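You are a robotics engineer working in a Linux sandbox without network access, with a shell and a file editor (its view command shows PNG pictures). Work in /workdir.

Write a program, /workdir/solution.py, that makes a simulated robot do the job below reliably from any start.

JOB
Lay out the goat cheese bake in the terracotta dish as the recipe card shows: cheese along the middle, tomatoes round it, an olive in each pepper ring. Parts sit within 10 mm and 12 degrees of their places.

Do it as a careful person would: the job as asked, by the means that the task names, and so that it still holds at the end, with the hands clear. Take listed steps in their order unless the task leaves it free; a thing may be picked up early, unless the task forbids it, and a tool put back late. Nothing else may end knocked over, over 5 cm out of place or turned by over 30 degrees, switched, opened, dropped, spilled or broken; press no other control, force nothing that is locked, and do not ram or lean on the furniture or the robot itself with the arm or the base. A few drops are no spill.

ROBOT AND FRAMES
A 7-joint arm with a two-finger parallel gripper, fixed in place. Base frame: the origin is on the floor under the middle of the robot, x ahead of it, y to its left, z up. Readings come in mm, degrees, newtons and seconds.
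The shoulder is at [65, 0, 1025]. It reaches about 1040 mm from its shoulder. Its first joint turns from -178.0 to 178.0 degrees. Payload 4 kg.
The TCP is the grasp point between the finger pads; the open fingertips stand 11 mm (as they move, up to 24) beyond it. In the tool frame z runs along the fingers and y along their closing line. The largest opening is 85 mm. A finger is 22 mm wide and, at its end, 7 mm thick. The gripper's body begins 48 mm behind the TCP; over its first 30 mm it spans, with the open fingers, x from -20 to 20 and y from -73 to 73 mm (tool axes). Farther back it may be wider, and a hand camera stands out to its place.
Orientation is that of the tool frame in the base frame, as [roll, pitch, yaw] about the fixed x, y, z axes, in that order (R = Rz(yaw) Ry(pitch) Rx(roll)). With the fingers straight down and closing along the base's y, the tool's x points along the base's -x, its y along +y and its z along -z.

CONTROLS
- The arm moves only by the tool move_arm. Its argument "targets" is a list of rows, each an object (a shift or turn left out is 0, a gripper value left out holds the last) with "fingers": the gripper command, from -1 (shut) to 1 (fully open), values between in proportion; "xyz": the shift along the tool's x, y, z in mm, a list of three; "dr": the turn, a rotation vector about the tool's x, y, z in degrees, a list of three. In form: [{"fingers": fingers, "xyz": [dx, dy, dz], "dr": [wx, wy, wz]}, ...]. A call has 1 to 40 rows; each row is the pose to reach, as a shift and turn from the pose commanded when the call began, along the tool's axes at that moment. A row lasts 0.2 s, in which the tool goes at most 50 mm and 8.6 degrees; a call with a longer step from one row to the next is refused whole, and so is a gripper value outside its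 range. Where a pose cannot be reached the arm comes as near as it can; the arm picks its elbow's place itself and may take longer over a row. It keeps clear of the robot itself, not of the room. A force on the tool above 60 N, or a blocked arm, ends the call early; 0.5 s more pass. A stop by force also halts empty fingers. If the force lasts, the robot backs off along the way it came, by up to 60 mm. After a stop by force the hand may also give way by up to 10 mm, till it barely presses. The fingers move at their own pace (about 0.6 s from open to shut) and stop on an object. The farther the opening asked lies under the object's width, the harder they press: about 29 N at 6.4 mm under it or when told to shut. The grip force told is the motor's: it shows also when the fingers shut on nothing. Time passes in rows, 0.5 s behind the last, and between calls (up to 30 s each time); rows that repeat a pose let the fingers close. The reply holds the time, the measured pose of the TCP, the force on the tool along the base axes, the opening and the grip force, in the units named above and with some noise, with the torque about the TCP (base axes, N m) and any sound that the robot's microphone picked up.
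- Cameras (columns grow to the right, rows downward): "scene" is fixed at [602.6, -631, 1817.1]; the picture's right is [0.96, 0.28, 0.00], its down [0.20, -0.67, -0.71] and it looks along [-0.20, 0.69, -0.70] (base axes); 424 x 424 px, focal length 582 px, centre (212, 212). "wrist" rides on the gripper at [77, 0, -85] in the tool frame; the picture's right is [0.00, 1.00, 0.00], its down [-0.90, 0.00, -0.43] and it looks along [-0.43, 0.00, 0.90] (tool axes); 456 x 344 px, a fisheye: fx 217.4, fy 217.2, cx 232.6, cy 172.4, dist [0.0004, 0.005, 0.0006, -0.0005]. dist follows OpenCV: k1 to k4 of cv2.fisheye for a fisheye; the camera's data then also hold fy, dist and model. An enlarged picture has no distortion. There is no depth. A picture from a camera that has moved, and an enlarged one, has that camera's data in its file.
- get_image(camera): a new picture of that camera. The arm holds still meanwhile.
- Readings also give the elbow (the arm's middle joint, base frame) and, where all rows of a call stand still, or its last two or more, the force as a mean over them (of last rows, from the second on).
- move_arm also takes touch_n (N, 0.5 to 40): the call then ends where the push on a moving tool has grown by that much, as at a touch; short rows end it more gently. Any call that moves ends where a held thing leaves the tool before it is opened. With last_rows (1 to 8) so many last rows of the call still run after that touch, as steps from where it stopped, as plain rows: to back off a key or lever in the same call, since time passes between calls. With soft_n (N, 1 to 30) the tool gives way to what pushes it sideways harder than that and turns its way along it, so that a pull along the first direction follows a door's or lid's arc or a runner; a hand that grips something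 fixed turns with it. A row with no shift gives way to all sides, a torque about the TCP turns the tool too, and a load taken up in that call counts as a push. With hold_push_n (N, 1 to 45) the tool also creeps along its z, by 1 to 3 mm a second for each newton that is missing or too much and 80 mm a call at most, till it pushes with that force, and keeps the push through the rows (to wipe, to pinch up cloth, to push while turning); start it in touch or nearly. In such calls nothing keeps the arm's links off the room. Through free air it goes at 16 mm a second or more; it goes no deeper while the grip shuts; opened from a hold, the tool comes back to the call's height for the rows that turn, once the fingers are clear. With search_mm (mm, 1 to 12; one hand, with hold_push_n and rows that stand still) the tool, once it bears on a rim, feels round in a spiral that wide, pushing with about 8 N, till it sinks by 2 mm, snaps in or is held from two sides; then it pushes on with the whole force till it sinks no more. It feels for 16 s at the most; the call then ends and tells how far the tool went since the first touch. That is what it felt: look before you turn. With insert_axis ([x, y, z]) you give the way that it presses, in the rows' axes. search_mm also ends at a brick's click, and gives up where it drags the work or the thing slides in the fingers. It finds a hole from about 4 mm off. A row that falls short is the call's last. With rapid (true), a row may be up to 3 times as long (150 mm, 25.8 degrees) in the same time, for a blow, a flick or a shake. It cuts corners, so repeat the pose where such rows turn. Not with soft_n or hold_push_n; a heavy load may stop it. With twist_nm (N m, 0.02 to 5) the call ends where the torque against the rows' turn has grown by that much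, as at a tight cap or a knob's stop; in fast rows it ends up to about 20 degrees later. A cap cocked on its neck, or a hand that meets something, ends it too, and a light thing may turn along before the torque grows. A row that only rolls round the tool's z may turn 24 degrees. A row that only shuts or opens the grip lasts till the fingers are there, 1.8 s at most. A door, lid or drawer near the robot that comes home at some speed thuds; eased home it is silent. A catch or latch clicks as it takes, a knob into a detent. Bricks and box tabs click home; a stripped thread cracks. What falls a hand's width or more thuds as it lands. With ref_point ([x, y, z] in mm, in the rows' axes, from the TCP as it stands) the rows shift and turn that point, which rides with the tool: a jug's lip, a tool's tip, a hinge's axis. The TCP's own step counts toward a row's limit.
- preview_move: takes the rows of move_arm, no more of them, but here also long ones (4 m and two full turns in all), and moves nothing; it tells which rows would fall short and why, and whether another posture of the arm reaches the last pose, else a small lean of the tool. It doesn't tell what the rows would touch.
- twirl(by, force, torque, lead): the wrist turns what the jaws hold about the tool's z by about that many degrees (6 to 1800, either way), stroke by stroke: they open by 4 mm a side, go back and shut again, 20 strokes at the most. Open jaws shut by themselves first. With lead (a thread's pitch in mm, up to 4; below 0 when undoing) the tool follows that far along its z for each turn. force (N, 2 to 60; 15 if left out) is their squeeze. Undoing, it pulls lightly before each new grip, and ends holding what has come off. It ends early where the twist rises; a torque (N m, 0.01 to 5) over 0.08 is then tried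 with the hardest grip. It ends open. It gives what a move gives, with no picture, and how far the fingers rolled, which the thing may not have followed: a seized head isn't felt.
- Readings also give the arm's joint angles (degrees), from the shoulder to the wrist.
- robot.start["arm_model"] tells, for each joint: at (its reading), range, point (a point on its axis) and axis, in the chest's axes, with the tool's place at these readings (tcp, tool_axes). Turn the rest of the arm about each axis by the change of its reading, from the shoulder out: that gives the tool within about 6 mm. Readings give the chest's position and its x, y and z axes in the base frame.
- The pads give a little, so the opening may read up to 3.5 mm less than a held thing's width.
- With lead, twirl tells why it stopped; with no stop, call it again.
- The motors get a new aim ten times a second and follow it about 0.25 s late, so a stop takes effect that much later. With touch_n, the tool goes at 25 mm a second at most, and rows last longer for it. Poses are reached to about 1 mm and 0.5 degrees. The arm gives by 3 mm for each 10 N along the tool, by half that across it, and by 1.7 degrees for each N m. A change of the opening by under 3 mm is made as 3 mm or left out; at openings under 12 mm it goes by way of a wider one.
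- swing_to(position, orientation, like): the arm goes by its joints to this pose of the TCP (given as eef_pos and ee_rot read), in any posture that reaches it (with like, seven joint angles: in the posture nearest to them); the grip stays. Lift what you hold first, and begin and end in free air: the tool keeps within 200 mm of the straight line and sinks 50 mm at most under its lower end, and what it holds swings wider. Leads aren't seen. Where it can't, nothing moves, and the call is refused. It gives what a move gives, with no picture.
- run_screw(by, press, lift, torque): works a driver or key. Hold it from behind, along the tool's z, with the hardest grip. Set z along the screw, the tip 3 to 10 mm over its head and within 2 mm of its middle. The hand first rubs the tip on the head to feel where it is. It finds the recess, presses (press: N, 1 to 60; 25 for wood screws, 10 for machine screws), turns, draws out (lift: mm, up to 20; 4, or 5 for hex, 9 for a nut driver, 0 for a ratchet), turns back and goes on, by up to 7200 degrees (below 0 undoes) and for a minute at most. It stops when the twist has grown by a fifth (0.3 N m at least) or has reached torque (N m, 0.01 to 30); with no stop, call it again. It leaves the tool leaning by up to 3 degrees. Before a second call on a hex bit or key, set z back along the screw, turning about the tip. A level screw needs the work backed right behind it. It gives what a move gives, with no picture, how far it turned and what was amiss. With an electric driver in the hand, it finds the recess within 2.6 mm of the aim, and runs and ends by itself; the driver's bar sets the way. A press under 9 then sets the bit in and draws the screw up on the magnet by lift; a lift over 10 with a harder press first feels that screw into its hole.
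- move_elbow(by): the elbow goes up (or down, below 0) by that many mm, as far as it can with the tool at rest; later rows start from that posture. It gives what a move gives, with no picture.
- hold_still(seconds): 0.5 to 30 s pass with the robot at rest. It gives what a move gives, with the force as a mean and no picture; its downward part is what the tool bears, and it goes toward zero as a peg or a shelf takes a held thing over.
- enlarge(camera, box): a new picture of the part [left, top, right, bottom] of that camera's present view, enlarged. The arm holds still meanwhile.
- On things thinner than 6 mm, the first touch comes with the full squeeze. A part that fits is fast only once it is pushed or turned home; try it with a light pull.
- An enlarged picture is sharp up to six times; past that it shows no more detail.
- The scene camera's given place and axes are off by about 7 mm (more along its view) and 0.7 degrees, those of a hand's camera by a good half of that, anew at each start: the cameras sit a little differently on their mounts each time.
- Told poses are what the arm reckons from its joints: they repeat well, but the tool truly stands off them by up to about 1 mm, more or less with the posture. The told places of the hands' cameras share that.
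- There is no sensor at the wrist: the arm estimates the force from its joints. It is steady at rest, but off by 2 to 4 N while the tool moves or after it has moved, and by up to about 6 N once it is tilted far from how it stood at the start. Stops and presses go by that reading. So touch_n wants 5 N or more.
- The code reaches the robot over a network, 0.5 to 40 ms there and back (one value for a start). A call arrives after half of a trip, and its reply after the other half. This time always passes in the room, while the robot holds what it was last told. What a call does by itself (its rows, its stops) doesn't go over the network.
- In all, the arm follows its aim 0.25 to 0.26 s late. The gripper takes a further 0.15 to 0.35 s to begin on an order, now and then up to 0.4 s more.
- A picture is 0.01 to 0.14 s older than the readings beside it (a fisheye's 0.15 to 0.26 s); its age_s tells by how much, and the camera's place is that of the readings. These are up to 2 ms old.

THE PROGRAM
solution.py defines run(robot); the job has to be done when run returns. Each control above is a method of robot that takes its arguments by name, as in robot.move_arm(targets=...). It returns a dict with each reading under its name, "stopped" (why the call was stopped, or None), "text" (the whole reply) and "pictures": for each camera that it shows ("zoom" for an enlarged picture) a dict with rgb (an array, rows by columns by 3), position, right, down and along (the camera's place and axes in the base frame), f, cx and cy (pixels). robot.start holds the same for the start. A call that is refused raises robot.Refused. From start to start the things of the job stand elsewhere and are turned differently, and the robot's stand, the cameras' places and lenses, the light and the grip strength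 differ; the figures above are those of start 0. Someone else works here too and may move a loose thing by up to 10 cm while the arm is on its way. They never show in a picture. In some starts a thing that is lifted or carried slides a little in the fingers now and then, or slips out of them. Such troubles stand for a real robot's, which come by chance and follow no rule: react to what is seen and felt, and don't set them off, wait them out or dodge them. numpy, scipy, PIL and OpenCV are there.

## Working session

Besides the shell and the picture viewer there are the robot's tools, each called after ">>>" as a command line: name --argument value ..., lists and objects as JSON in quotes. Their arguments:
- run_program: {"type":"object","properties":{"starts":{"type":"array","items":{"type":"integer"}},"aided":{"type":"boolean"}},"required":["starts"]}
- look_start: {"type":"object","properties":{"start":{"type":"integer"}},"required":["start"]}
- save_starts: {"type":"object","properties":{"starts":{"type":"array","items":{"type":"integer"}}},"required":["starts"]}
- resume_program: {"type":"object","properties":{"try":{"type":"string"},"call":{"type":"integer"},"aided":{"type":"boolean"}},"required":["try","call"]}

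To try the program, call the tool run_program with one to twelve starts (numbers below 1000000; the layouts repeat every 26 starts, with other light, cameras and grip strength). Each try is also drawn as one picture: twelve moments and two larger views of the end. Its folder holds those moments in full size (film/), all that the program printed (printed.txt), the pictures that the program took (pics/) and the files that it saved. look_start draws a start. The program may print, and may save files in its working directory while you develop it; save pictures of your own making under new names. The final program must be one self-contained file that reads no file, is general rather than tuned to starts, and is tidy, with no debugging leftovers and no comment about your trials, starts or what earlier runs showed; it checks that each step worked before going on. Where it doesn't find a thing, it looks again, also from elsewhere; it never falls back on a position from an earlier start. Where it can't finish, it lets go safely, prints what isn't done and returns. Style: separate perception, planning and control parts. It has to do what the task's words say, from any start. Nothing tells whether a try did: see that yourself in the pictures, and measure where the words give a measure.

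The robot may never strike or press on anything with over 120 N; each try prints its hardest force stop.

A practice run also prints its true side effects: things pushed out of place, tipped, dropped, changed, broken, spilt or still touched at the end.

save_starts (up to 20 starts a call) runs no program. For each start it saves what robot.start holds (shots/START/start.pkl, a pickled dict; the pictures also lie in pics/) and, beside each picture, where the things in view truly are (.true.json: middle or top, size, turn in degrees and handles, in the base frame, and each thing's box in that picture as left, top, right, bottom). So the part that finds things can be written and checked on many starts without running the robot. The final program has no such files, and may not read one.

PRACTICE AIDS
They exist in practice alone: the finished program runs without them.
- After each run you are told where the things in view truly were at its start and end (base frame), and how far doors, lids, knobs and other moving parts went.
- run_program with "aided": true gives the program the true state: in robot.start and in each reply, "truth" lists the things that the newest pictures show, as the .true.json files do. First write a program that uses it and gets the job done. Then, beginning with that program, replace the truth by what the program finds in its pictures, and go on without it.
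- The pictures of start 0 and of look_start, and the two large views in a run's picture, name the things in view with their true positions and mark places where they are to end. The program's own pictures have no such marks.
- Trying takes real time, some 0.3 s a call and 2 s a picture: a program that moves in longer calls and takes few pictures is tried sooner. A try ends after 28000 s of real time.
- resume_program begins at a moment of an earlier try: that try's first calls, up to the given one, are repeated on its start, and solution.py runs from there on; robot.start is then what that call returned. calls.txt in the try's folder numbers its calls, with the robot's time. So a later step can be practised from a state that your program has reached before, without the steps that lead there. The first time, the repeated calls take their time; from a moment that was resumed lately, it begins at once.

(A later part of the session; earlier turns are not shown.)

>>> run_program --starts '[17]' --aided true

```text
start 17: the program crashed; ended at 18 s after 13 calls; force stops 0; side effects: bake tomato is still touched; picture: runs/035_start17/film.png
truly, at the start (base frame, mm): terracotta dish middle [309.0, 413.0, 762.0], turned -46.0 degrees; plum tomato middle [-16.0, 611.0, 760.0], turned 49.0 degrees; plum tomato middle [49.0, 548.0, 760.0], turned 55.0 degrees; plum tomato middle [44.0, 672.0, 760.0], turned 52.0 degrees; plum tomato middle [108.0, 609.0, 760.0], turned 39.0 degrees; plum tomato middle [103.0, 733.0, 760.0], turned 41.0 degrees; plum tomato middle [167.0, 670.0, 760.0], turned 55.0 degrees; goat cheese round middle [518.0, -55.0, 756.0], turned -35.0 degrees; pepper ring middle [317.0, 178.0, 745.0], turned 112.0 degrees; black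 olive middle [570.0, -21.0, 748.0], turned -36.0 degrees; goat cheese round middle [569.0, 149.0, 762.0], turned 139.0 degrees; pepper ring middle [416.0, 22.0, 745.0], turned 14.0 degrees; black olive middle [539.0, 75.0, 760.0], turned 161.0 degrees; goat cheese round middle [226.0, 253.0, 750.0], turned 7.0 degrees; pepper ring middle [672.0, 1.0, 745.0], turned -123.0 degrees; black olive middle [583.0, 335.0, 748.0], turned -1.0 degrees
truly, at the end (base frame, mm): terracotta dish middle [309.0, 413.0, 762.0], turned -46.0 degrees; plum tomato middle [-16.0, 612.0, 760.0], turned 49.0 degrees; plum tomato middle [49.0, 548.0, 760.0], turned 55.0 degrees; plum tomato middle [44.0, 672.0, 760.0], turned 52.0 degrees; plum tomato middle [108.0, 609.0, 760.0], turned 39.0 degrees; plum tomato middle [103.0, 733.0, 760.0], turned 41.0 degrees; plum tomato middle [167.0, 670.0, 760.0], turned 55.0 degrees; goat cheese round middle [518.0, -55.0, 756.0], turned -35.0 degrees; pepper ring middle [317.0, 178.0, 745.0], turned 112.0 degrees; black olive middle [570.0, -21.0, 748.0], turned -36.0 degrees; goat cheese round middle [569.0, 149.0, 762.0], turned 139.0 degrees; pepper ring middle [416.0, 22.0, 745.0], turned 14.0 degrees; black olive middle [539.0, 75.0, 760.0], turned 161.0 degrees; goat cheese round middle [226.0, 253.0, 750.0], turned 7.0 degrees; pepper ring middle [672.0, 1.0, 745.0], turned -123.0 degrees; black olive middle [583.0, 335.0, 748.0], turned -1.0 degrees
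Traceback (most recent call last):
  File "solution.py", line 1730, in run
    print(k,n,aim,rows([aim],.6*(-1)**n),'|',series(14,.04),'|',rows([aim]),rows([aim]),file=log,flush=True)
                                             ~~~~~~^^^^^^^^
  File "solution.py", line 1719, in series
    time.sleep(dt);arm.reading=r=robot.enlarge(camera='wrist',box=[200,150,216,166]);out.append('%.1f:%.0f'%(r['opening'],r['gripper_force']))
                                                                                                             ~^^^^^^^^^^^
KeyError: 'opening'
```

```bash
cd /workdir; cat runs/035_start17/trace.txt; cat runs/035_start17/calls.txt | tail; cat dev/t_grip.py; python3 dev/t_grip.py 'runs/034_*'; python3 dev/t_grip.py 'runs/030_*'
```

```text
{'stopped': 'None', 'text': 'every row is in reach', 'every row is in reach': '', 'truth': "[{'name': 'terracotta dish', '", 'pictures': '{}'}
4 9.2 s move_arm
5 9.3 s get_image
6 10.6 s move_arm
7 10.6 s get_image
8 11.8 s move_arm
9 14.3 s move_arm
10 15.2 s move_arm
11 16.2 s hold_still
12 18.2 s move_arm
13 18.3 s enlarge
import re,glob,sys
for d in sorted(sum([glob.glob(p) for p in sys.argv[1:]],[])):
    L=open(d+'/trace.txt').read().split('\n');out={};kind=None
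    for i,l in enumerate(L):
        m=re.search(r'recheck_part (\w+)',l)
        if m and ' pick' in L[i-1]:
            G=[re.search(r'op (\S+)/(\S+) g (\S+)',x) for x in L[i+1:i+5]]
            if all(G[:3]) and 'hold_still' in L[i+3]: out.setdefault(m[1][0],[]).append('%s%s/%s'%('!' if 'left' in L[i+2] else '',G[2][1],G[2][3]))
    print(d[5:],*['%s: '%k+' '.join(v[:7]) for k,v in out.items() if k in 'to'],'| c',*out.get('c',[])[:1],'p',*out.get('p',[])[:1])
034_start12 t: 36.0/7.2 36.4/6.8 36.4/7.9 36.0/6.8 36.4/5.8 36.8/7.0 o: 16.8/8.3 17.2/8.5 17.2/6.8 17.2/7.2 17.2/7.5 16.8/6.4 16.8/6.2 | c 47.2/3.2 p 39.2/6.5
034_start17 t: !33.6/1.4 !33.1/0.0 35.7/13.0 35.7/9.9 35.7/11.4 !32.8/0.1 35.1/11.3 o: 16.5/16.6 16.5/16.7 16.5/13.7 16.8/17.8 16.8/16.2 | c 47.3/11.0 p 38.3/10.9
034_start19 t: 36.1/8.5 36.1/9.0 36.3/11.8 36.1/7.9 36.1/5.9 36.3/12.2 o: 16.8/12.7 16.8/11.9 16.3/12.6 16.8/12.3 16.3/9.6 | c 47.1/5.6 p 38.9/9.3
034_start21 t: 36.0/7.4 35.5/6.9 36.4/10.0 36.0/8.9 35.5/6.2 36.4/9.7 o: 16.8/11.3 16.8/11.4 16.8/9.7 16.8/11.6 16.8/10.9 | c 47.2/6.0 p 38.4/7.7
034_start22 t: 36.0/7.5 35.5/7.3 36.5/10.4 36.0/8.0 36.0/10.7 !34.0/1.5 36.5/11.1 o: 16.8/11.5 16.8/11.2 16.8/11.6 16.8/11.5 16.8/12.5 | c 47.5/8.2 p 38.5/5.9
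034_start23 t: 36.5/8.4 36.1/7.0 36.5/9.0 35.0/4.7 36.1/7.7 36.1/7.6 o: 16.7/11.4 16.7/11.0 16.7/12.0 16.3/9.3 16.7/12.0 | c 47.5/7.1 p 38.8/8.6
030_start1 t: 36.0/5.4 36.0/4.7 36.3/6.7 36.0/5.5 36.3/8.3 36.3/6.9 o: 17.1/8.0 17.1/7.2 20.7/6.9 16.8/7.6 | c 47.7/5.7 p 39.3/7.5
030_start10 t: 36.0/8.9 36.0/7.4 36.5/9.0 35.7/7.1 36.0/8.1 36.0/8.6 36.5/8.8 o: 16.8/10.9 17.1/10.8 16.8/10.4 | c 47.3/5.8 p 38.3/6.6
030_start11 t: 36.4/8.6 36.0/6.5 36.4/9.4 36.4/6.9 36.0/6.5 36.7/8.1 o: 16.8/10.1 17.2/8.2 17.2/8.5 | c 47.6/5.3 p 38.8/6.4
030_start12 t: 36.0/4.5 36.0/5.8 36.4/7.5 36.0/5.7 36.0/6.0 36.4/7.4 o: 17.2/7.8 17.2/7.6 17.2/7.6 | c 47.2/3.2 p 39.2/6.2
030_start13 t: 35.6/6.2 35.6/5.9 36.5/8.4 35.6/6.3 35.1/6.0 35.6/6.7 o: 16.7/10.6 16.5/9.2 16.7/9.1 | c 47.2/6.6 p 38.3/7.1
030_start14 t: 35.7/10.2 35.7/10.2 35.7/7.8 34.5/6.9 34.8/7.2 36.0/11.7 o: 16.8/16.5 21.2/13.3 16.8/16.5 16.8/16.0 | c 47.3/11.1 p 38.9/11.1
030_start16 t: 36.0/7.7 36.0/8.3 36.0/7.9 36.4/11.1 36.0/8.4 36.0/8.3 o: 16.8/11.8 14.4/4.7 !12.5/0.1 12.7/4.5 !12.7/4.0 13.6/0.4 14.0/0.8 | c 47.6/7.4 p 38.4/6.2
030_start4 t: 36.0/7.4 36.0/6.1 37.2/10.2 36.3/7.0 36.3/7.8 36.3/7.7 o: 16.8/10.1 20.7/9.0 16.8/9.3 16.8/8.4 | c 47.7/5.8 p 39.3/8.6
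030_start5 t: 35.3/8.1 35.6/10.2 36.0/11.2 36.0/9.1 34.4/5.6 35.6/8.4 o: 16.7/16.0 16.7/15.5 19.3/12.6 16.7/14.7 | c 47.5/12.1 p 38.3/8.5
030_start6 t: 35.2/8.9 35.2/11.3 35.6/12.9 35.6/7.3 35.6/13.3 36.0/12.0 o: 16.8/16.3 16.8/16.4 15.9/10.4 16.8/13.0 | c 47.6/8.2 p 38.4/7.8
030_start8 t: 35.5/11.1 35.2/7.3 36.0/9.7 36.0/9.9 35.5/9.4 35.5/8.9 o: 16.8/14.1 !12.8/0.0 13.3/2.3 16.8/13.4 13.6/2.0 16.8/14.4 | c 47.6/9.5 p 38.8/10.4
030_start9 t: 36.4/5.8 36.0/4.9 36.4/6.5 36.0/6.0 36.7/7.4 36.4/6.9 o: 17.3/7.2 17.3/8.2 17.7/3.2 16.7/6.7 !13.6/0.7 | c 47.6/5.0 p 39.1/6.7
```

```bash
cd /workdir; cat dev/shim.py; grep -n -i "tomato" runs/034_start17/trace.txt | head -60
```

```text
# ---- development logging (not part of the final program) ----
import pickle as _pickle, time as _time, traceback as _tb
_LOG=[];_TXT=open('trace.txt','w');_STATE={}
_KIND={'goat cheese round':CHEESE,'plum tomato':TOMATO,'pepper ring':RING,'black olive':OLIVE}
def _say(*a): print('%6.1f'%_STATE.get('clock',0),*a,file=_TXT,flush=True)
def _vs(part):
    T=[t for t in _STATE.get('truth') or [] if _KIND.get(t['name'])==part.kind]
    s='%s %s yaw %.0f tilt %.0f sc %.2f'%(part.kind[:6],part.centre.round(1),part.frame.yaw,part.frame.tilt,part.score)
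    if T:
        t=min(T,key=lambda t:np.linalg.norm(part.centre-t['centre']))
        s+=' | err %s dyaw %.0f truetilt %.0f'%((part.centre-t['centre']).round(1),0 if part.kind in ROUND else wrap(part.frame.yaw-t['yaw'],360 if part.kind==TOMATO else 180),t['tilt'])
    return s
def _held(r):
    if r['gripper_force']<1 or not r.get('truth'): return ''
    tool=Frame(np.array(r['eef_pos'],float),Rotation.from_euler('xyz',r['ee_rot'],degrees=True).as_matrix())
    t=min(r['truth'],key=lambda t:np.linalg.norm(tool.inner(t['centre'])-[0,0,15]))
    return 'HELD %s yaw %.0f tilt %.0f'%(tool.inner(t['centre']).round(1),wrap(t['yaw']-tool.yaw),t['tilt'])
class _Robot:
    def __init__(s,r): s._r=r;s.start=r.start;s.Refused=r.Refused;s.n=0
    def __getattr__(s,name):
        f=getattr(s._r,name)
        def call(**kw):
            s.n+=1;r=f(**kw);_STATE['clock']=r.get('clock',_STATE.get('clock',0))
            if r.get('truth'): _STATE['truth']=r['truth']
            if name in('get_image','enlarge'):
                who=[fr.name for fr in _tb.extract_stack() if fr.name in vars(Cook)]
                _LOG.append(dict(n=s.n,tag=who[-1],who=who,cam=list(r['pictures'].values())[-1] if name=='get_image' else r['pictures']['zoom'],truth=r.get('truth'),p=_STATE['cook'].arm.reading['eef_pos'],rot=_STATE['cook'].arm.reading['ee_rot'],op=_STATE['cook'].arm.reading['opening'],box=kw.get('box'),mount=_STATE['cook'].camera.mount.origin.tolist()+turn_vector(_STATE['cook'].camera.mount.axes).tolist()))
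                _say('  #%d pic'%s.n,len(_LOG)-1,who[-1])
            else:
                snd=[l for l in r['text'].split('\n') if 'sound' in l.lower() or 'thud' in l.lower()]
                _say('  #%d'%s.n,name,len(kw.get('targets',[])),'T' if 'touch_n' in kw else '',r['eef_pos'],'F',r['contact_force'],'op %.1f/%.1f'%(r['opening'],_STATE['cook'].arm.aimed_opening),'g',r['gripper_force'],'j7',','.join('%d'%r['joint angles'][k] for k in (0,1,2,6)),(r['stopped'] or '')[:60],*snd,_held(r))
            return r
        return call
def _wrap(name,show):
    f=globals()[name]
    def g(*a,**k):
        r=f(*a,**k);_say(name,show(r,*a));return r
    globals()[name]=g
def _idx(views): return [next((i for i in range(len(_LOG)-1,-1,-1) if _LOG[i]['cam'] is v.picture),None) for v in views]
_FITS=[]
def _fit(name):
    def show(r,views,guess,*_):
        _FITS.append((name,_idx(views),guess.kind,guess.frame.origin,guess.frame.axes,r.frame.origin,r.frame.axes,r.score));return _vs(r)
    _wrap(name,show)
_fit('measure_part');_fit('recheck_part')
def _dish(d):
    T=[t for t in _STATE.get('truth') or [] if 'dish' in t['name']]
    return '%s %.1f'%(d.origin[:2].round(1),d.yaw)+(' | err %s %.1f'%((d.origin-T[0]['centre'])[:2].round(1),wrap(d.yaw-T[0]['yaw'],180)) if T else '')
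_wrap('measure_dish',lambda r,*a:_dish(r[0])+' sup %.2f'%r[1])
_wrap('measure_mount',lambda r,*a:'%s %s '%(r[0].origin.round(1),turn_vector(r[0].axes).round(2))+_dish(r[1])+' sup %.2f'%r[2])
_wrap('find_parts',lambda r,v,k,*a:k+' '+' '.join('(%d,%d)%.2f'%(*p.centre[:2],p.score) for p in r))
_PLANS=[]
def _fr(f): return None if f is None else (f.origin,f.axes)
def _plan(r,part,goals,ar):
    pp=lambda p:(p.kind,_fr(p.frame),p.score)
    _PLANS.append(dict(t=_STATE['clock'],part=pp(part),goals=[(_fr(g),c) for g,c in goals],card=_fr(ar.card),dish=_fr(ar.dish),board=_fr(ar.board),placed=[pp(p) for p in ar.placed],loose=[pp(p) for p in ar.loose],shunned=[_fr(p) for p in ar.shunned]))
    if r.cost==np.inf: return 'NONE'
    return 'w %.1f open %.1f cost %.1f/%.1f pick tilt %.0f tw %.0f put tilt %.0f tw %.0f room %.1f %.1f nb %d%s'%(r.grip.width,r.opening,r.grip.cost,r.cost,r.pick.tilt,twist(r.pick),r.put.tilt,twist(r.put),ar.room(r.pick.outer(hand_points(r.opening))),ar.room(r.put.outer(hand_points(r.grip.width+RELEASE_GAP))),len(ar.loose),' NUDGE'*int(r.is_nudge))
_pt=plan_transfer;_pd=plan_detour
def plan_transfer(*a,**k):
    r=_pt(*a,**k)
    if not _STATE.get('detour'): _say('plan_transfer',_plan(r,*a))
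    return r
def plan_detour(part,spots,goals,ar):
    _STATE['detour']=1;r=_pd(part,spots,goals,ar);_STATE['detour']=0;_say('plan_detour',len(spots),_plan(r,part,goals,ar));return r
_init=Cook.__init__
def _i(s,r): _STATE['cook']=s;_init(s,r)
Cook.__init__=_i
_fill=Cook.fill;_SNAP={}
def _snap(c):
    pp=lambda p:(p.kind,_fr(p.frame),p.score)
    return dict(card=_fr(c.card),dish=_fr(c.dish),board=_fr(c.board),wood=c.wood,loose={k:[pp(p) for p in v] for k,v in c.loose.items()},placed={c.places.index(k):pp(p) for k,p in c.placed.items()},vacated=[pp(p) for p in c.vacated],mount=_fr(c.camera.mount),tries=list(c.tries.values()))
def _restore(c,d):
    fr=lambda f:f and Frame(*f);pp=lambda p:Part(p[0],fr(p[1]),p[2])
    c.card,c.dish,c.board,c.wood=fr(d['card']),fr(d['dish']),fr(d['board']),d['wood'];c.camera.mount=fr(d['mount'])
    c.loose={k:[pp(p) for p in v] for k,v in d['loose'].items()};c.placed={c.places[k]:pp(p) for k,p in d['placed'].items()};c.vacated=[pp(p) for p in d['vacated']]
def _resume(folder,call):
    def prepare(c): _restore(c,_pickle.load(open('/workdir/runs/%s/snap.pkl'%folder,'rb'))[call])
    Cook.prepare=prepare;_STATE['resume']=1
def _f(s,place):
    _say('==== FILL',place,'after call',s.robot.n);_SNAP[s.robot.n]=_snap(s)
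    try: _fill(s,place)
    except Trouble as t: _say('TROUBLE',t);raise
    _say('RESULT',place,np.round(place.error(s.placed[place].frame),1) if place in s.placed else None)
Cook.fill=_f
_run=run
def run(robot):
    np.set_printoptions(suppress=True);t0=_time.process_time()
    rb=_Robot(robot)
    if _STATE.get('resume'): rb.start=robot.get_image(camera='wrist')|robot.hold_still(seconds=.5)|{'pictures':robot.get_image(camera='wrist')['pictures']}
    try: _run(rb)
    finally:
        if _STATE.get('truth'):
            T=_STATE['truth']+robot.get_image(camera='scene')['truth'];T=list({(t['name'],*t['centre']):t for t in T}.values());d=[t for t in T if 'dish' in t['name']][-1];c=_STATE['cook']
            D=Frame.level(*d['centre'][:2],TABLE_Z,c.dish.yaw+wrap(d['yaw']-c.dish.yaw,180));out=[];worst=[0,0]
            for pl in recipe():
                g=D@pl.frame;t=min((t for t in T if _KIND.get(t['name'])==pl.kind),key=lambda t:spacing(t['centre'],g.origin));e=np.linalg.norm(g.origin-t['centre']);a=t['tilt'] if pl.kind in ROUND else abs(wrap(t['yaw']-g.yaw,180))
                worst=[max(worst[0],e),max(worst[1],a)];out.append('%s%.0f/%.0f%s'%(pl.kind[0],e,a,'r%d'%t['tilt'] if t['tilt']>6 else ''))
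            _say('END worst %.1f %.1f :'%tuple(worst),*out)
        _say('cpu',_time.process_time()-t0);c=_STATE['cook']
        _pickle.dump(_SNAP,open('snap.pkl','wb'));_pickle.dump(_LOG,open('log.pkl','wb'));_pickle.dump(dict(fits=_FITS,plans=_PLANS,card=c.card and (c.card.origin,c.card.axes),wood=c.wood),open('fits.pkl','wb'))
27:  41.1 find_parts tomato (101,731)0.94 (43,671)0.94 (49,549)0.94 (107,609)0.93 (-12,613)0.93 (167,671)0.93 (251,899)0.64 (587,529)0.54
39:  57.9 find_parts tomato 
69:  85.5 find_parts tomato 
85:  92.8 find_parts tomato 
116: 122.7 find_parts tomato 
130: 135.8 find_parts tomato (41,671)0.95 (-16,611)0.94 (47,547)0.93 (165,669)0.92 (107,609)0.91 (99,729)0.89 (269,909)0.48
141: 150.2 find_parts tomato 
173: 181.9 find_parts tomato 
177: 181.9 ==== FILL tomato at (-74, 51) in the dish after call 109
180: 186.3 find_parts tomato (-12,611)0.93 (43,671)0.93 (103,731)0.93 (107,609)0.88 (51,555)0.80 (165,671)0.75
184: 188.1 measure_part tomato [ 44.3 671.5 760.5] yaw 52 tilt 0 sc 0.82 | err [ 0.3 -0.5  0.5] dyaw 0 truetilt 0
186: 188.1 find_parts tomato (-13,611)0.93 (44,671)0.93 (102,731)0.93 (106,609)0.88 (174,671)0.86 (48,541)0.81
193: 192.4 recheck_part tomato [ 45.  672.1 760.7] yaw 53 tilt 0 sc 0.88 | err [1.  0.1 0.7] dyaw 1 truetilt 0
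202: 206.2 TROUBLE the tomato slipped out
213: 211.6 find_parts tomato 
216: 211.6 ==== FILL tomato at (-74, 51) in the dish after call 130
219: 216.6 find_parts tomato (102,731)0.94 (108,611)0.91 (-13,611)0.90 (46,675)0.89 (160,667)0.87 (52,553)0.77
223: 218.4 measure_part tomato [ 41.9 671.8 760.5] yaw -138 tilt 0 sc 0.47 | err [-1.1 -0.2  0.5] dyaw 170 truetilt 1
225: 218.4 find_parts tomato (101,729)0.94 (107,609)0.91 (-14,611)0.90 (171,669)0.89 (45,673)0.88 (49,541)0.81
232: 225.4 recheck_part tomato [ 43.6 671.8 760.5] yaw -137 tilt 0 sc 0.44 | err [ 0.6 -0.2  0.5] dyaw 171 truetilt 1
239: 235.8 TROUBLE the fingers did not get hold of the tomato
250: 248.2 find_parts tomato (167,669)0.94 (109,609)0.93 (103,731)0.93 (47,675)0.91 (51,551)0.88 (-10,615)0.87 (251,883)0.61 (583,529)0.47
263: 266.2 find_parts tomato 
266: 266.2 ==== FILL tomato at (-74, 51) in the dish after call 158
269: 269.9 find_parts tomato (109,609)0.93 (167,669)0.93 (105,731)0.92 (55,555)0.82 (51,677)0.82
273: 271.8 measure_part tomato [167.7 669.7 760.5] yaw 55 tilt 0 sc 0.76 | err [ 0.7 -0.3  0.5] dyaw -0 truetilt 0
275: 271.8 find_parts tomato (109,609)0.93 (167,669)0.93 (105,731)0.92 (37,673)0.87 (57,559)0.51
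282: 275.5 recheck_part tomato [168.5 670.5 760.7] yaw 55 tilt 0 sc 0.87 | err [1.5 0.5 0.7] dyaw 0 truetilt 0
307: 304.5 recheck_part tomato [296.5 502.9 767.1] yaw -30 tilt 0 sc 0.80 | err [ 1.5 -1.1 -0.9] dyaw -1 truetilt 0
308: 304.5 measure_part tomato [296.5 502.9 767.8] yaw -30 tilt 0 sc 0.80 | err [ 1.5 -1.1 -0.2] dyaw -1 truetilt 0
310: 304.5 find_parts tomato (295,503)0.87
313: 304.5 RESULT tomato at (-74, 51) in the dish [3.5 0.5]
314: 304.5 ==== FILL tomato at (74, 51) in the dish after call 184
317: 308.8 find_parts tomato (109,609)0.95 (51,549)0.93 (45,673)0.91 (-8,613)0.78
321: 310.6 measure_part tomato [108.4 608.8 760.5] yaw 39 tilt 0 sc 0.75 | err [ 0.4 -0.2  0.5] dyaw 0 truetilt 0
323: 310.6 find_parts tomato (108,608)0.95 (50,548)0.93 (46,672)0.90 (-21,612)0.84
331: 325.2 recheck_part tomato [109.6 608.9 760.7] yaw 40 tilt 0 sc 0.88 | err [ 1.6 -0.1  0.7] dyaw 1 truetilt 0
356: 355.9 recheck_part tomato [296.4 503.  767.3] yaw -29 tilt 0 sc 0.81 | err [ 0.4 -1.  -0.7] dyaw -0 truetilt 0
357: 355.9 recheck_part tomato [401.2 395.5 767.6] yaw -63 tilt 0 sc 0.88 | err [ 0.2 -0.5 -0.4] dyaw -0 truetilt 0
358: 355.9 measure_part tomato [401.2 395.5 767.8] yaw -63 tilt 0 sc 0.88 | err [ 0.2 -0.5 -0.2] dyaw -0 truetilt 0
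360: 355.9 find_parts tomato (399,397)0.91 (295,503)0.88
363: 355.9 RESULT tomato at (74, 51) in the dish [3.6 1.2]
364: 355.9 ==== FILL tomato at (0, 61) in the dish after call 210
367: 360.7 find_parts tomato (105,733)0.94 (47,675)0.89 (-10,615)0.84
371: 362.5 measure_part tomato [103.6 732.5 760.5] yaw 41 tilt 0 sc 0.77 | err [ 0.6 -0.5  0.5] dyaw 0 truetilt 0
373: 362.5 find_parts tomato (103,732)0.94 (47,676)0.89 (-4,622)0.52
380: 367.0 recheck_part tomato [104.  732.7 760.7] yaw 41 tilt 0 sc 0.88 | err [ 1.  -0.3  0.7] dyaw 0 truetilt 0
404: 396.8 recheck_part tomato [296.5 502.8 767.1] yaw -30 tilt 0 sc 0.82 | err [ 0.5 -1.2 -0.9] dyaw -1 truetilt 0
405: 396.8 recheck_part tomato [401.4 395.4 767.4] yaw -63 tilt 0 sc 0.87 | err [ 0.4 -0.6 -0.6] dyaw -0 truetilt 0
406: 396.8 recheck_part tomato [354.4 456.1 767.3] yaw -46 tilt 0 sc 0.86 | err [ 0.4 -0.9 -0.7] dyaw -1 truetilt 0
407: 396.8 measure_part tomato [354.4 456.1 767.8] yaw -46 tilt 0 sc 0.86 | err [ 0.4 -0.9 -0.2] dyaw -1 truetilt 0
409: 396.8 find_parts tomato (401,397)0.90 (355,457)0.89 (295,505)0.87
412: 396.8 RESULT tomato at (0, 61) in the dish [2.1 0. ]
413: 396.8 ==== FILL tomato at (-74, -51) in the dish after call 236
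416: 400.8 find_parts tomato (49,547)0.94 (-14,607)0.92
420: 402.7 measure_part tomato [ 49.7 547.8 760.5] yaw 55 tilt 0 sc 0.80 | err [ 0.7 -0.2  0.5] dyaw 0 truetilt 0
422: 402.7 find_parts tomato (49,547)0.94 (-14,607)0.92
430: 422.8 recheck_part tomato [ 49.8 548.1 760.6] yaw 56 tilt 0 sc 0.87 | err [0.8 0.1 0.6] dyaw 1 truetilt 0
437: 433.2 TROUBLE the fingers did not get hold of the tomato
448: 439.4 recheck_part tomato [296.3 503.1 767.3] yaw -29 tilt 0 sc 0.81 | err [ 0.3 -0.9 -0.7] dyaw -0 truetilt 0
```

```bash
cd /workdir; sed -n 186,240p runs/034_start17/trace.txt | cut -c1-230; echo; sed -n 424,440p runs/034_start17/trace.txt | cut -c1-230; cat runs/034_start17/printed.txt; ls dev
```

```text
 188.1 find_parts tomato (-13,611)0.93 (44,671)0.93 (102,731)0.93 (106,609)0.88 (174,671)0.86 (48,541)0.81
 188.1 find_parts pepper ring 
 188.1 find_parts olive 
 188.1 plan_transfer w 38.5 open 54.5 cost 2.0/13.7 pick tilt 0 tw -40 put tilt 0 tw -94 room 14.8 1.1 nb 5
 191.3   #115 move_arm 9  [44.2, 671.8, 833.0] F [0.1, -0.4, 0.7] op 54.5/54.5 g 0.1 j7 95,61,14,-33  
 192.4   #116 move_arm 3  [44.3, 671.7, 833.1] F [-0.9, -0.3, 0.3] op 54.5/54.5 g 0.0 j7 96,61,14,-33  
 192.4   #117 pic 42 pick
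 192.4 recheck_part tomato [ 45.  672.1 760.7] yaw 53 tilt 0 sc 0.88 | err [1.  0.1 0.7] dyaw 1 truetilt 0
 195.8   #118 move_arm 14 T [44.0, 671.1, 777.5] F [0.0, -0.3, 0.7] op 54.5/54.5 g 0.1 j7 95,64,13,-32  
 198.1   #119 move_arm 3  [44.1, 671.1, 777.6] F [0.0, 0.4, 0.8] op 33.6/33.1 g 0.9 j7 95,64,13,-32 stopped in row 3: the held thing left the tool; the commande 
 199.1   #120 hold_still 0  [44.0, 671.1, 777.6] F [-0.1, 0.7, 1.0] op 33.6/33.1 g 1.4 j7 95,64,13,-32  HELD [ 0.8 -0.5 17.6] yaw -0 tilt 1
 200.6   #121 move_arm 5  [44.0, 671.4, 785.5] F [0.8, 0.1, 1.5] op 32.8/33.1 g 0.1 j7 95,64,13,-32  
 202.2   #122 move_arm 5  [44.2, 670.6, 836.9] F [0.0, -0.9, 0.9] op 32.8/33.1 g 0.1 j7 95,61,13,-33  
 203.7   #123 move_arm 3  [44.1, 670.6, 836.9] F [0.0, -0.9, 0.9] op 38.9/38.3 g 0.0 j7 95,61,13,-33  
 204.7   #124 hold_still 0  [44.1, 670.6, 836.9] F [0.0, -0.9, 0.8] op 38.9/38.3 g 0.1 j7 95,61,13,-33  
 206.2   #125 move_arm 5  [44.2, 670.9, 877.3] F [1.4, -0.1, 0.0] op 38.9/38.3 g 0.1 j7 95,59,13,-34  
 206.2 TROUBLE the tomato slipped out
 209.8   #126 move_arm 15  [275.5, 353.2, 946.3] F [0.2, -0.3, 1.6] op 85.3/85.0 g 0.0 j7 69,16,14,6  
 209.8   #127 pic 43 view_dish
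 209.8 measure_dish [309.5 411.8] -45.6 | err [ 0.5 -1.2] 0.4 sup 0.93
 209.8   #128 pic 44 view_dish
 211.6   #129 move_arm 6  [361.7, 302.3, 947.4] F [0.1, 1.0, 0.9] op 85.3/85.0 g 0.0 j7 57,18,18,24  
 211.6   #130 pic 45 view_dish
 211.6 recheck_part cheese [268.  454.3 761.5] yaw -0 tilt 0 sc 0.57 | err [ 0.  -0.7  0.5] dyaw 0 truetilt 0
 211.6 recheck_part cheese [309.9 411.6 761.4] yaw -0 tilt 0 sc 0.73 | err [-0.1 -0.4  0.4] dyaw 0 truetilt 0
 211.6 recheck_part cheese [351.4 369.7 761.5] yaw -0 tilt 0 sc 0.61 | err [ 0.4 -0.3  0.5] dyaw 0 truetilt 0
 211.6 find_parts cheese round (309,411)0.90 (265,455)0.89 (351,369)0.89
 211.6 find_parts tomato 
 211.6 find_parts pepper ring 
 211.6 find_parts olive 
 211.6 ==== FILL tomato at (-74, 51) in the dish after call 130
 216.6   #131 move_arm 20  [113.1, 636.7, 916.6] F [0.1, 0.8, -1.1] op 85.3/85.0 g 0.2 j7 82,52,-7,63  
 216.6   #132 pic 46 inspect
 216.6 find_parts tomato (102,731)0.94 (108,611)0.91 (-13,611)0.90 (46,675)0.89 (160,667)0.87 (52,553)0.77
 216.6   #133 pic 47 inspect
 218.4   #134 move_arm 6  [64.3, 547.0, 915.9] F [0.4, -0.3, -0.1] op 85.3/85.0 g 0.1 j7 85,38,-7,58  
 218.4   #135 pic 48 inspect
 218.4 measure_part tomato [ 41.9 671.8 760.5] yaw -138 tilt 0 sc 0.47 | err [-1.1 -0.2  0.5] dyaw 170 truetilt 1
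 218.4 find_parts cheese round 
 218.4 find_parts tomato (101,729)0.94 (107,609)0.91 (-14,611)0.90 (171,669)0.89 (45,673)0.88 (49,541)0.81
 218.4 find_parts pepper ring 
 218.4 find_parts olive (99,655)0.44
 218.4 plan_transfer w 38.5 open 54.5 cost 2.0/13.3 pick tilt 0 tw -50 put tilt 0 tw 86 room 17.9 1.1 nb 5
 224.3   #136 move_arm 22  [42.1, 671.6, 831.9] F [0.1, 0.0, 1.4] op 54.5/54.5 g 0.0 j7 97,61,17,-42  
 225.4   #137 move_arm 3  [42.1, 671.9, 833.1] F [0.3, 1.4, -0.4] op 54.5/54.5 g 0.1 j7 97,61,17,-42  
 225.4   #138 pic 49 pick
 225.4 recheck_part tomato [ 43.6 671.8 760.5] yaw -137 tilt 0 sc 0.44 | err [ 0.6 -0.2  0.5] dyaw 171 truetilt 1
 228.8   #139 move_arm 14 T [41.9, 671.4, 777.8] F [0.2, 0.3, 0.5] op 54.5/54.5 g 0.0 j7 97,64,16,-42  
 230.7   #140 move_arm 3  [41.6, 671.4, 777.9] F [-0.5, 0.0, 2.3] op 33.1/33.1 g 0.6 j7 97,64,16,-42 stopped in row 3: the held thing left the tool; the commande 
 231.8   #141 hold_still 0  [41.6, 671.4, 778.1] F [-0.2, -0.4, 2.0] op 33.1/33.1 g 0.0 j7 97,64,16,-42  
 233.3   #142 move_arm 3  [41.5, 671.4, 778.0] F [-0.3, -0.3, 2.1] op 38.9/38.6 g 0.1 j7 97,64,16,-42  
 234.3   #143 hold_still 0  [41.5, 671.4, 778.1] F [-0.2, -0.4, 2.1] op 38.9/38.6 g 0.1 j7 97,64,16,-42  
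 235.8   #144 move_arm 5  [41.7, 671.3, 818.0] F [0.0, 0.3, 0.1] op 38.9/38.6 g 0.0 j7 97,62,16,-42  
 235.8 TROUBLE the fingers did not get hold of the tomato
 237.2   #145 move_arm 4  [41.8, 671.2, 852.8] F [-1.3, 0.5, 0.1] op 38.9/38.6 g 0.0 j7 96,60,16,-43  

 402.7 find_parts olive (179,429)0.56 (179,517)0.55
 402.7 plan_transfer w 38.5 open 54.5 cost 3.0/24.4 pick tilt 8 tw -40 put tilt 8 tw -136 room 15.5 -1.1 nb 1
 402.7 plan_detour 4 w 38.5 open 54.5 cost 0.0/30.3 pick tilt 0 tw -37 put tilt 0 tw 88 room 14.2 26.9 nb 1
 421.7   #242 move_arm 10  [43.0, 539.6, 834.5] F [-0.3, 0.9, 0.4] op 54.5/54.5 g 0.1 j7 93,39,-1,-45  
 422.8   #243 move_arm 3  [44.1, 538.6, 833.5] F [-0.9, 1.9, 0.3] op 54.5/54.5 g 0.1 j7 93,39,-1,-45  
 422.8   #244 pic 84 pick
 422.8 recheck_part tomato [ 49.8 548.1 760.6] yaw 56 tilt 0 sc 0.87 | err [0.8 0.1 0.6] dyaw 1 truetilt 0
 426.2   #245 move_arm 14 T [48.8, 546.1, 779.3] F [-0.3, 0.0, 0.3] op 54.5/54.5 g 0.1 j7 93,45,0,-46  
 428.2   #246 move_arm 3  [48.9, 546.1, 779.5] F [-0.1, -0.5, 0.6] op 42.3/33.1 g 1.0 j7 93,45,0,-46 stopped in row 3: the held thing left the tool; the commande HELD [-1.2 -1.  19.5] yaw 1 tilt 2
 429.3   #247 hold_still 0  [48.9, 546.2, 779.6] F [-0.1, -0.4, 0.7] op 32.8/33.1 g 0.1 j7 93,45,0,-46  
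 430.6   #248 move_arm 3  [48.9, 546.2, 779.6] F [0.1, -0.4, 0.6] op 38.9/38.3 g 0.0 j7 93,45,0,-46  
 431.6   #249 hold_still 0  [48.9, 546.2, 779.6] F [-0.1, -0.6, 0.8] op 38.9/38.3 g 0.0 j7 93,45,0,-46  
 433.2   #250 move_arm 5  [45.6, 541.8, 819.1] F [-0.5, 1.1, 0.3] op 38.9/38.3 g 0.1 j7 93,41,0,-46  
 433.2 TROUBLE the fingers did not get hold of the tomato
 434.5   #251 move_arm 4  [45.2, 541.0, 853.0] F [-0.3, -0.4, 0.7] op 38.9/38.3 g 0.3 j7 93,38,-1,-45  
 437.6   #252 move_arm 13  [275.4, 353.9, 947.3] F [-0.9, 0.1, -0.3] op 85.3/85.0 g 0.0 j7 53,16,-5,0  
 437.6   #253 pic 85 view_dish
Trying again: the tomato slipped out.
Trying again: the fingers did not get hold of the tomato.
Trying again: the fingers did not get hold of the tomato.
Trying again: the tomato could not be made out.
Trying again: the tomato could not be made out.
Trying again: the tomato could not be made out.
Trying again: the tomato could not be made out.
Trying again: the tomato could not be made out.
Trying again: no tomato lies where one was seen.
Trying again: no tomato lies where one was seen.
Trying again: the tomato could not be made out.
Trying again: no tomato lies where one was seen.
Trying again: the tomato could not be made out.
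Trying again: no tomato lies where one was seen.
Trying again: the tomato could not be made out.
Trying again: the tomato could not be made out.
Trying again: the tomato could not be made out.
Trying again: the tomato could not be made out.
Trying again: no tomato lies where one was seen.
Trying again: the tomato could not be made out.
Trying again: the tomato could not be made out.
Trying again: the tomato could not be made out.
Trying again: no tomato lies where one was seen.
Trying again: the tomato could not be made out.
Trying again: the tomato could not be made out.
Trying again: the tomato could not be made out.
Trying again: no tomato lies where one was seen.
Trying again: the tomato could not be made out.
Trying again: the tomato could not be made out.
Trying again: the fingers did not get hold of the tomato.
Trying again: no tomato lies where one was seen.
Trying again: the tomato could not be made out.
Trying again: the tomato could not be made out.
Trying again: the tomato could not be made out.
Trying again: no tomato lies where one was seen.
Trying again: the tomato could not be made out.
Trying again: the tomato could not be made out.
Trying again: the tomato could not be made out.
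Trying again: no tomato lies where one was seen.
Trying again: the tomato could not be made out.
Trying again: the tomato could not be made out.
Trying again: the tomato could not be made out.
Trying again: no tomato lies where one was seen.
Trying again: the tomato could not be made out.
Trying again: the olive at (60, 0) in the dish is not there.
Trying again: no olive lies where one was seen.
Trying again: no olive lies where one was seen.
Trying again: no olive lies where one was seen.
Trying again: no olive lies where one was seen.
Trying again: no olive lies where one was seen.
Trying again: no olive lies where one was seen.
Trying again: no olive lies where one was seen.
Trying again: no olive lies where one was seen.
Trying again: no olive lies where one was seen.
Trying again: no olive lies where one was seen.
Trying again: no olive lies where one was seen.
Trying again: no olive lies where one was seen.
Trying again: no olive lies where one was seen.
Trying again: no olive lies where one was seen.
Trying again: no olive lies where one was seen.
Trying again: no olive lies where one was seen.
Trying again: no olive lies where one was seen.
Trying again: no olive lies where one was seen.
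Not done: tomato at (74, -51) in the dish; tomato at (0, -61) in the dish; olive at (60, 0) in the dish
S.py
_card.py
build.py
cal.pkl
cal0.py
cal1.py
card.py
card2.py
card3.py
card4.py
card5.py
collect_base.py
collect_run.py
data.py
ed.py
exp1.py
exp10.py
exp11.py
exp12.py
exp13.py
exp14.py
exp15.py
exp2.py
exp3.py
exp4.py
exp5.py
exp6.py
exp7.py
exp8.py
exp9.py
exp_base.py
fault1.py
grips.py
holds.py
lib.py
mont.py
olives.py
pic.py
rimp.py
rimv.py
shape.py
shim.py
show.py
sol.py
spk.py
src_v1
src_v2
stats.py
t_cal.py
t_can.py
t_dbg.py
t_find.py
t_fit.py
t_grip.py
t_map.py
t_moved.py
t_none.py
t_ol.py
t_ol2.py
t_ol3.py
t_ol4.py
t_oli.py
t_oli2.py
t_oli3.py
t_over.py
t_plan.py
t_put.py
t_reach.py
t_rect.py
t_refit.py
t_ring.py
t_ring2.py
t_roll.py
t_sc.py
t_sil.py
t_sil2.py
t_tom.py
t_tom2.py
t_tom3.py
t_zone.py
tile.py
tomfit.py
tomfit2.py
tomfit3.py
tr.py
```

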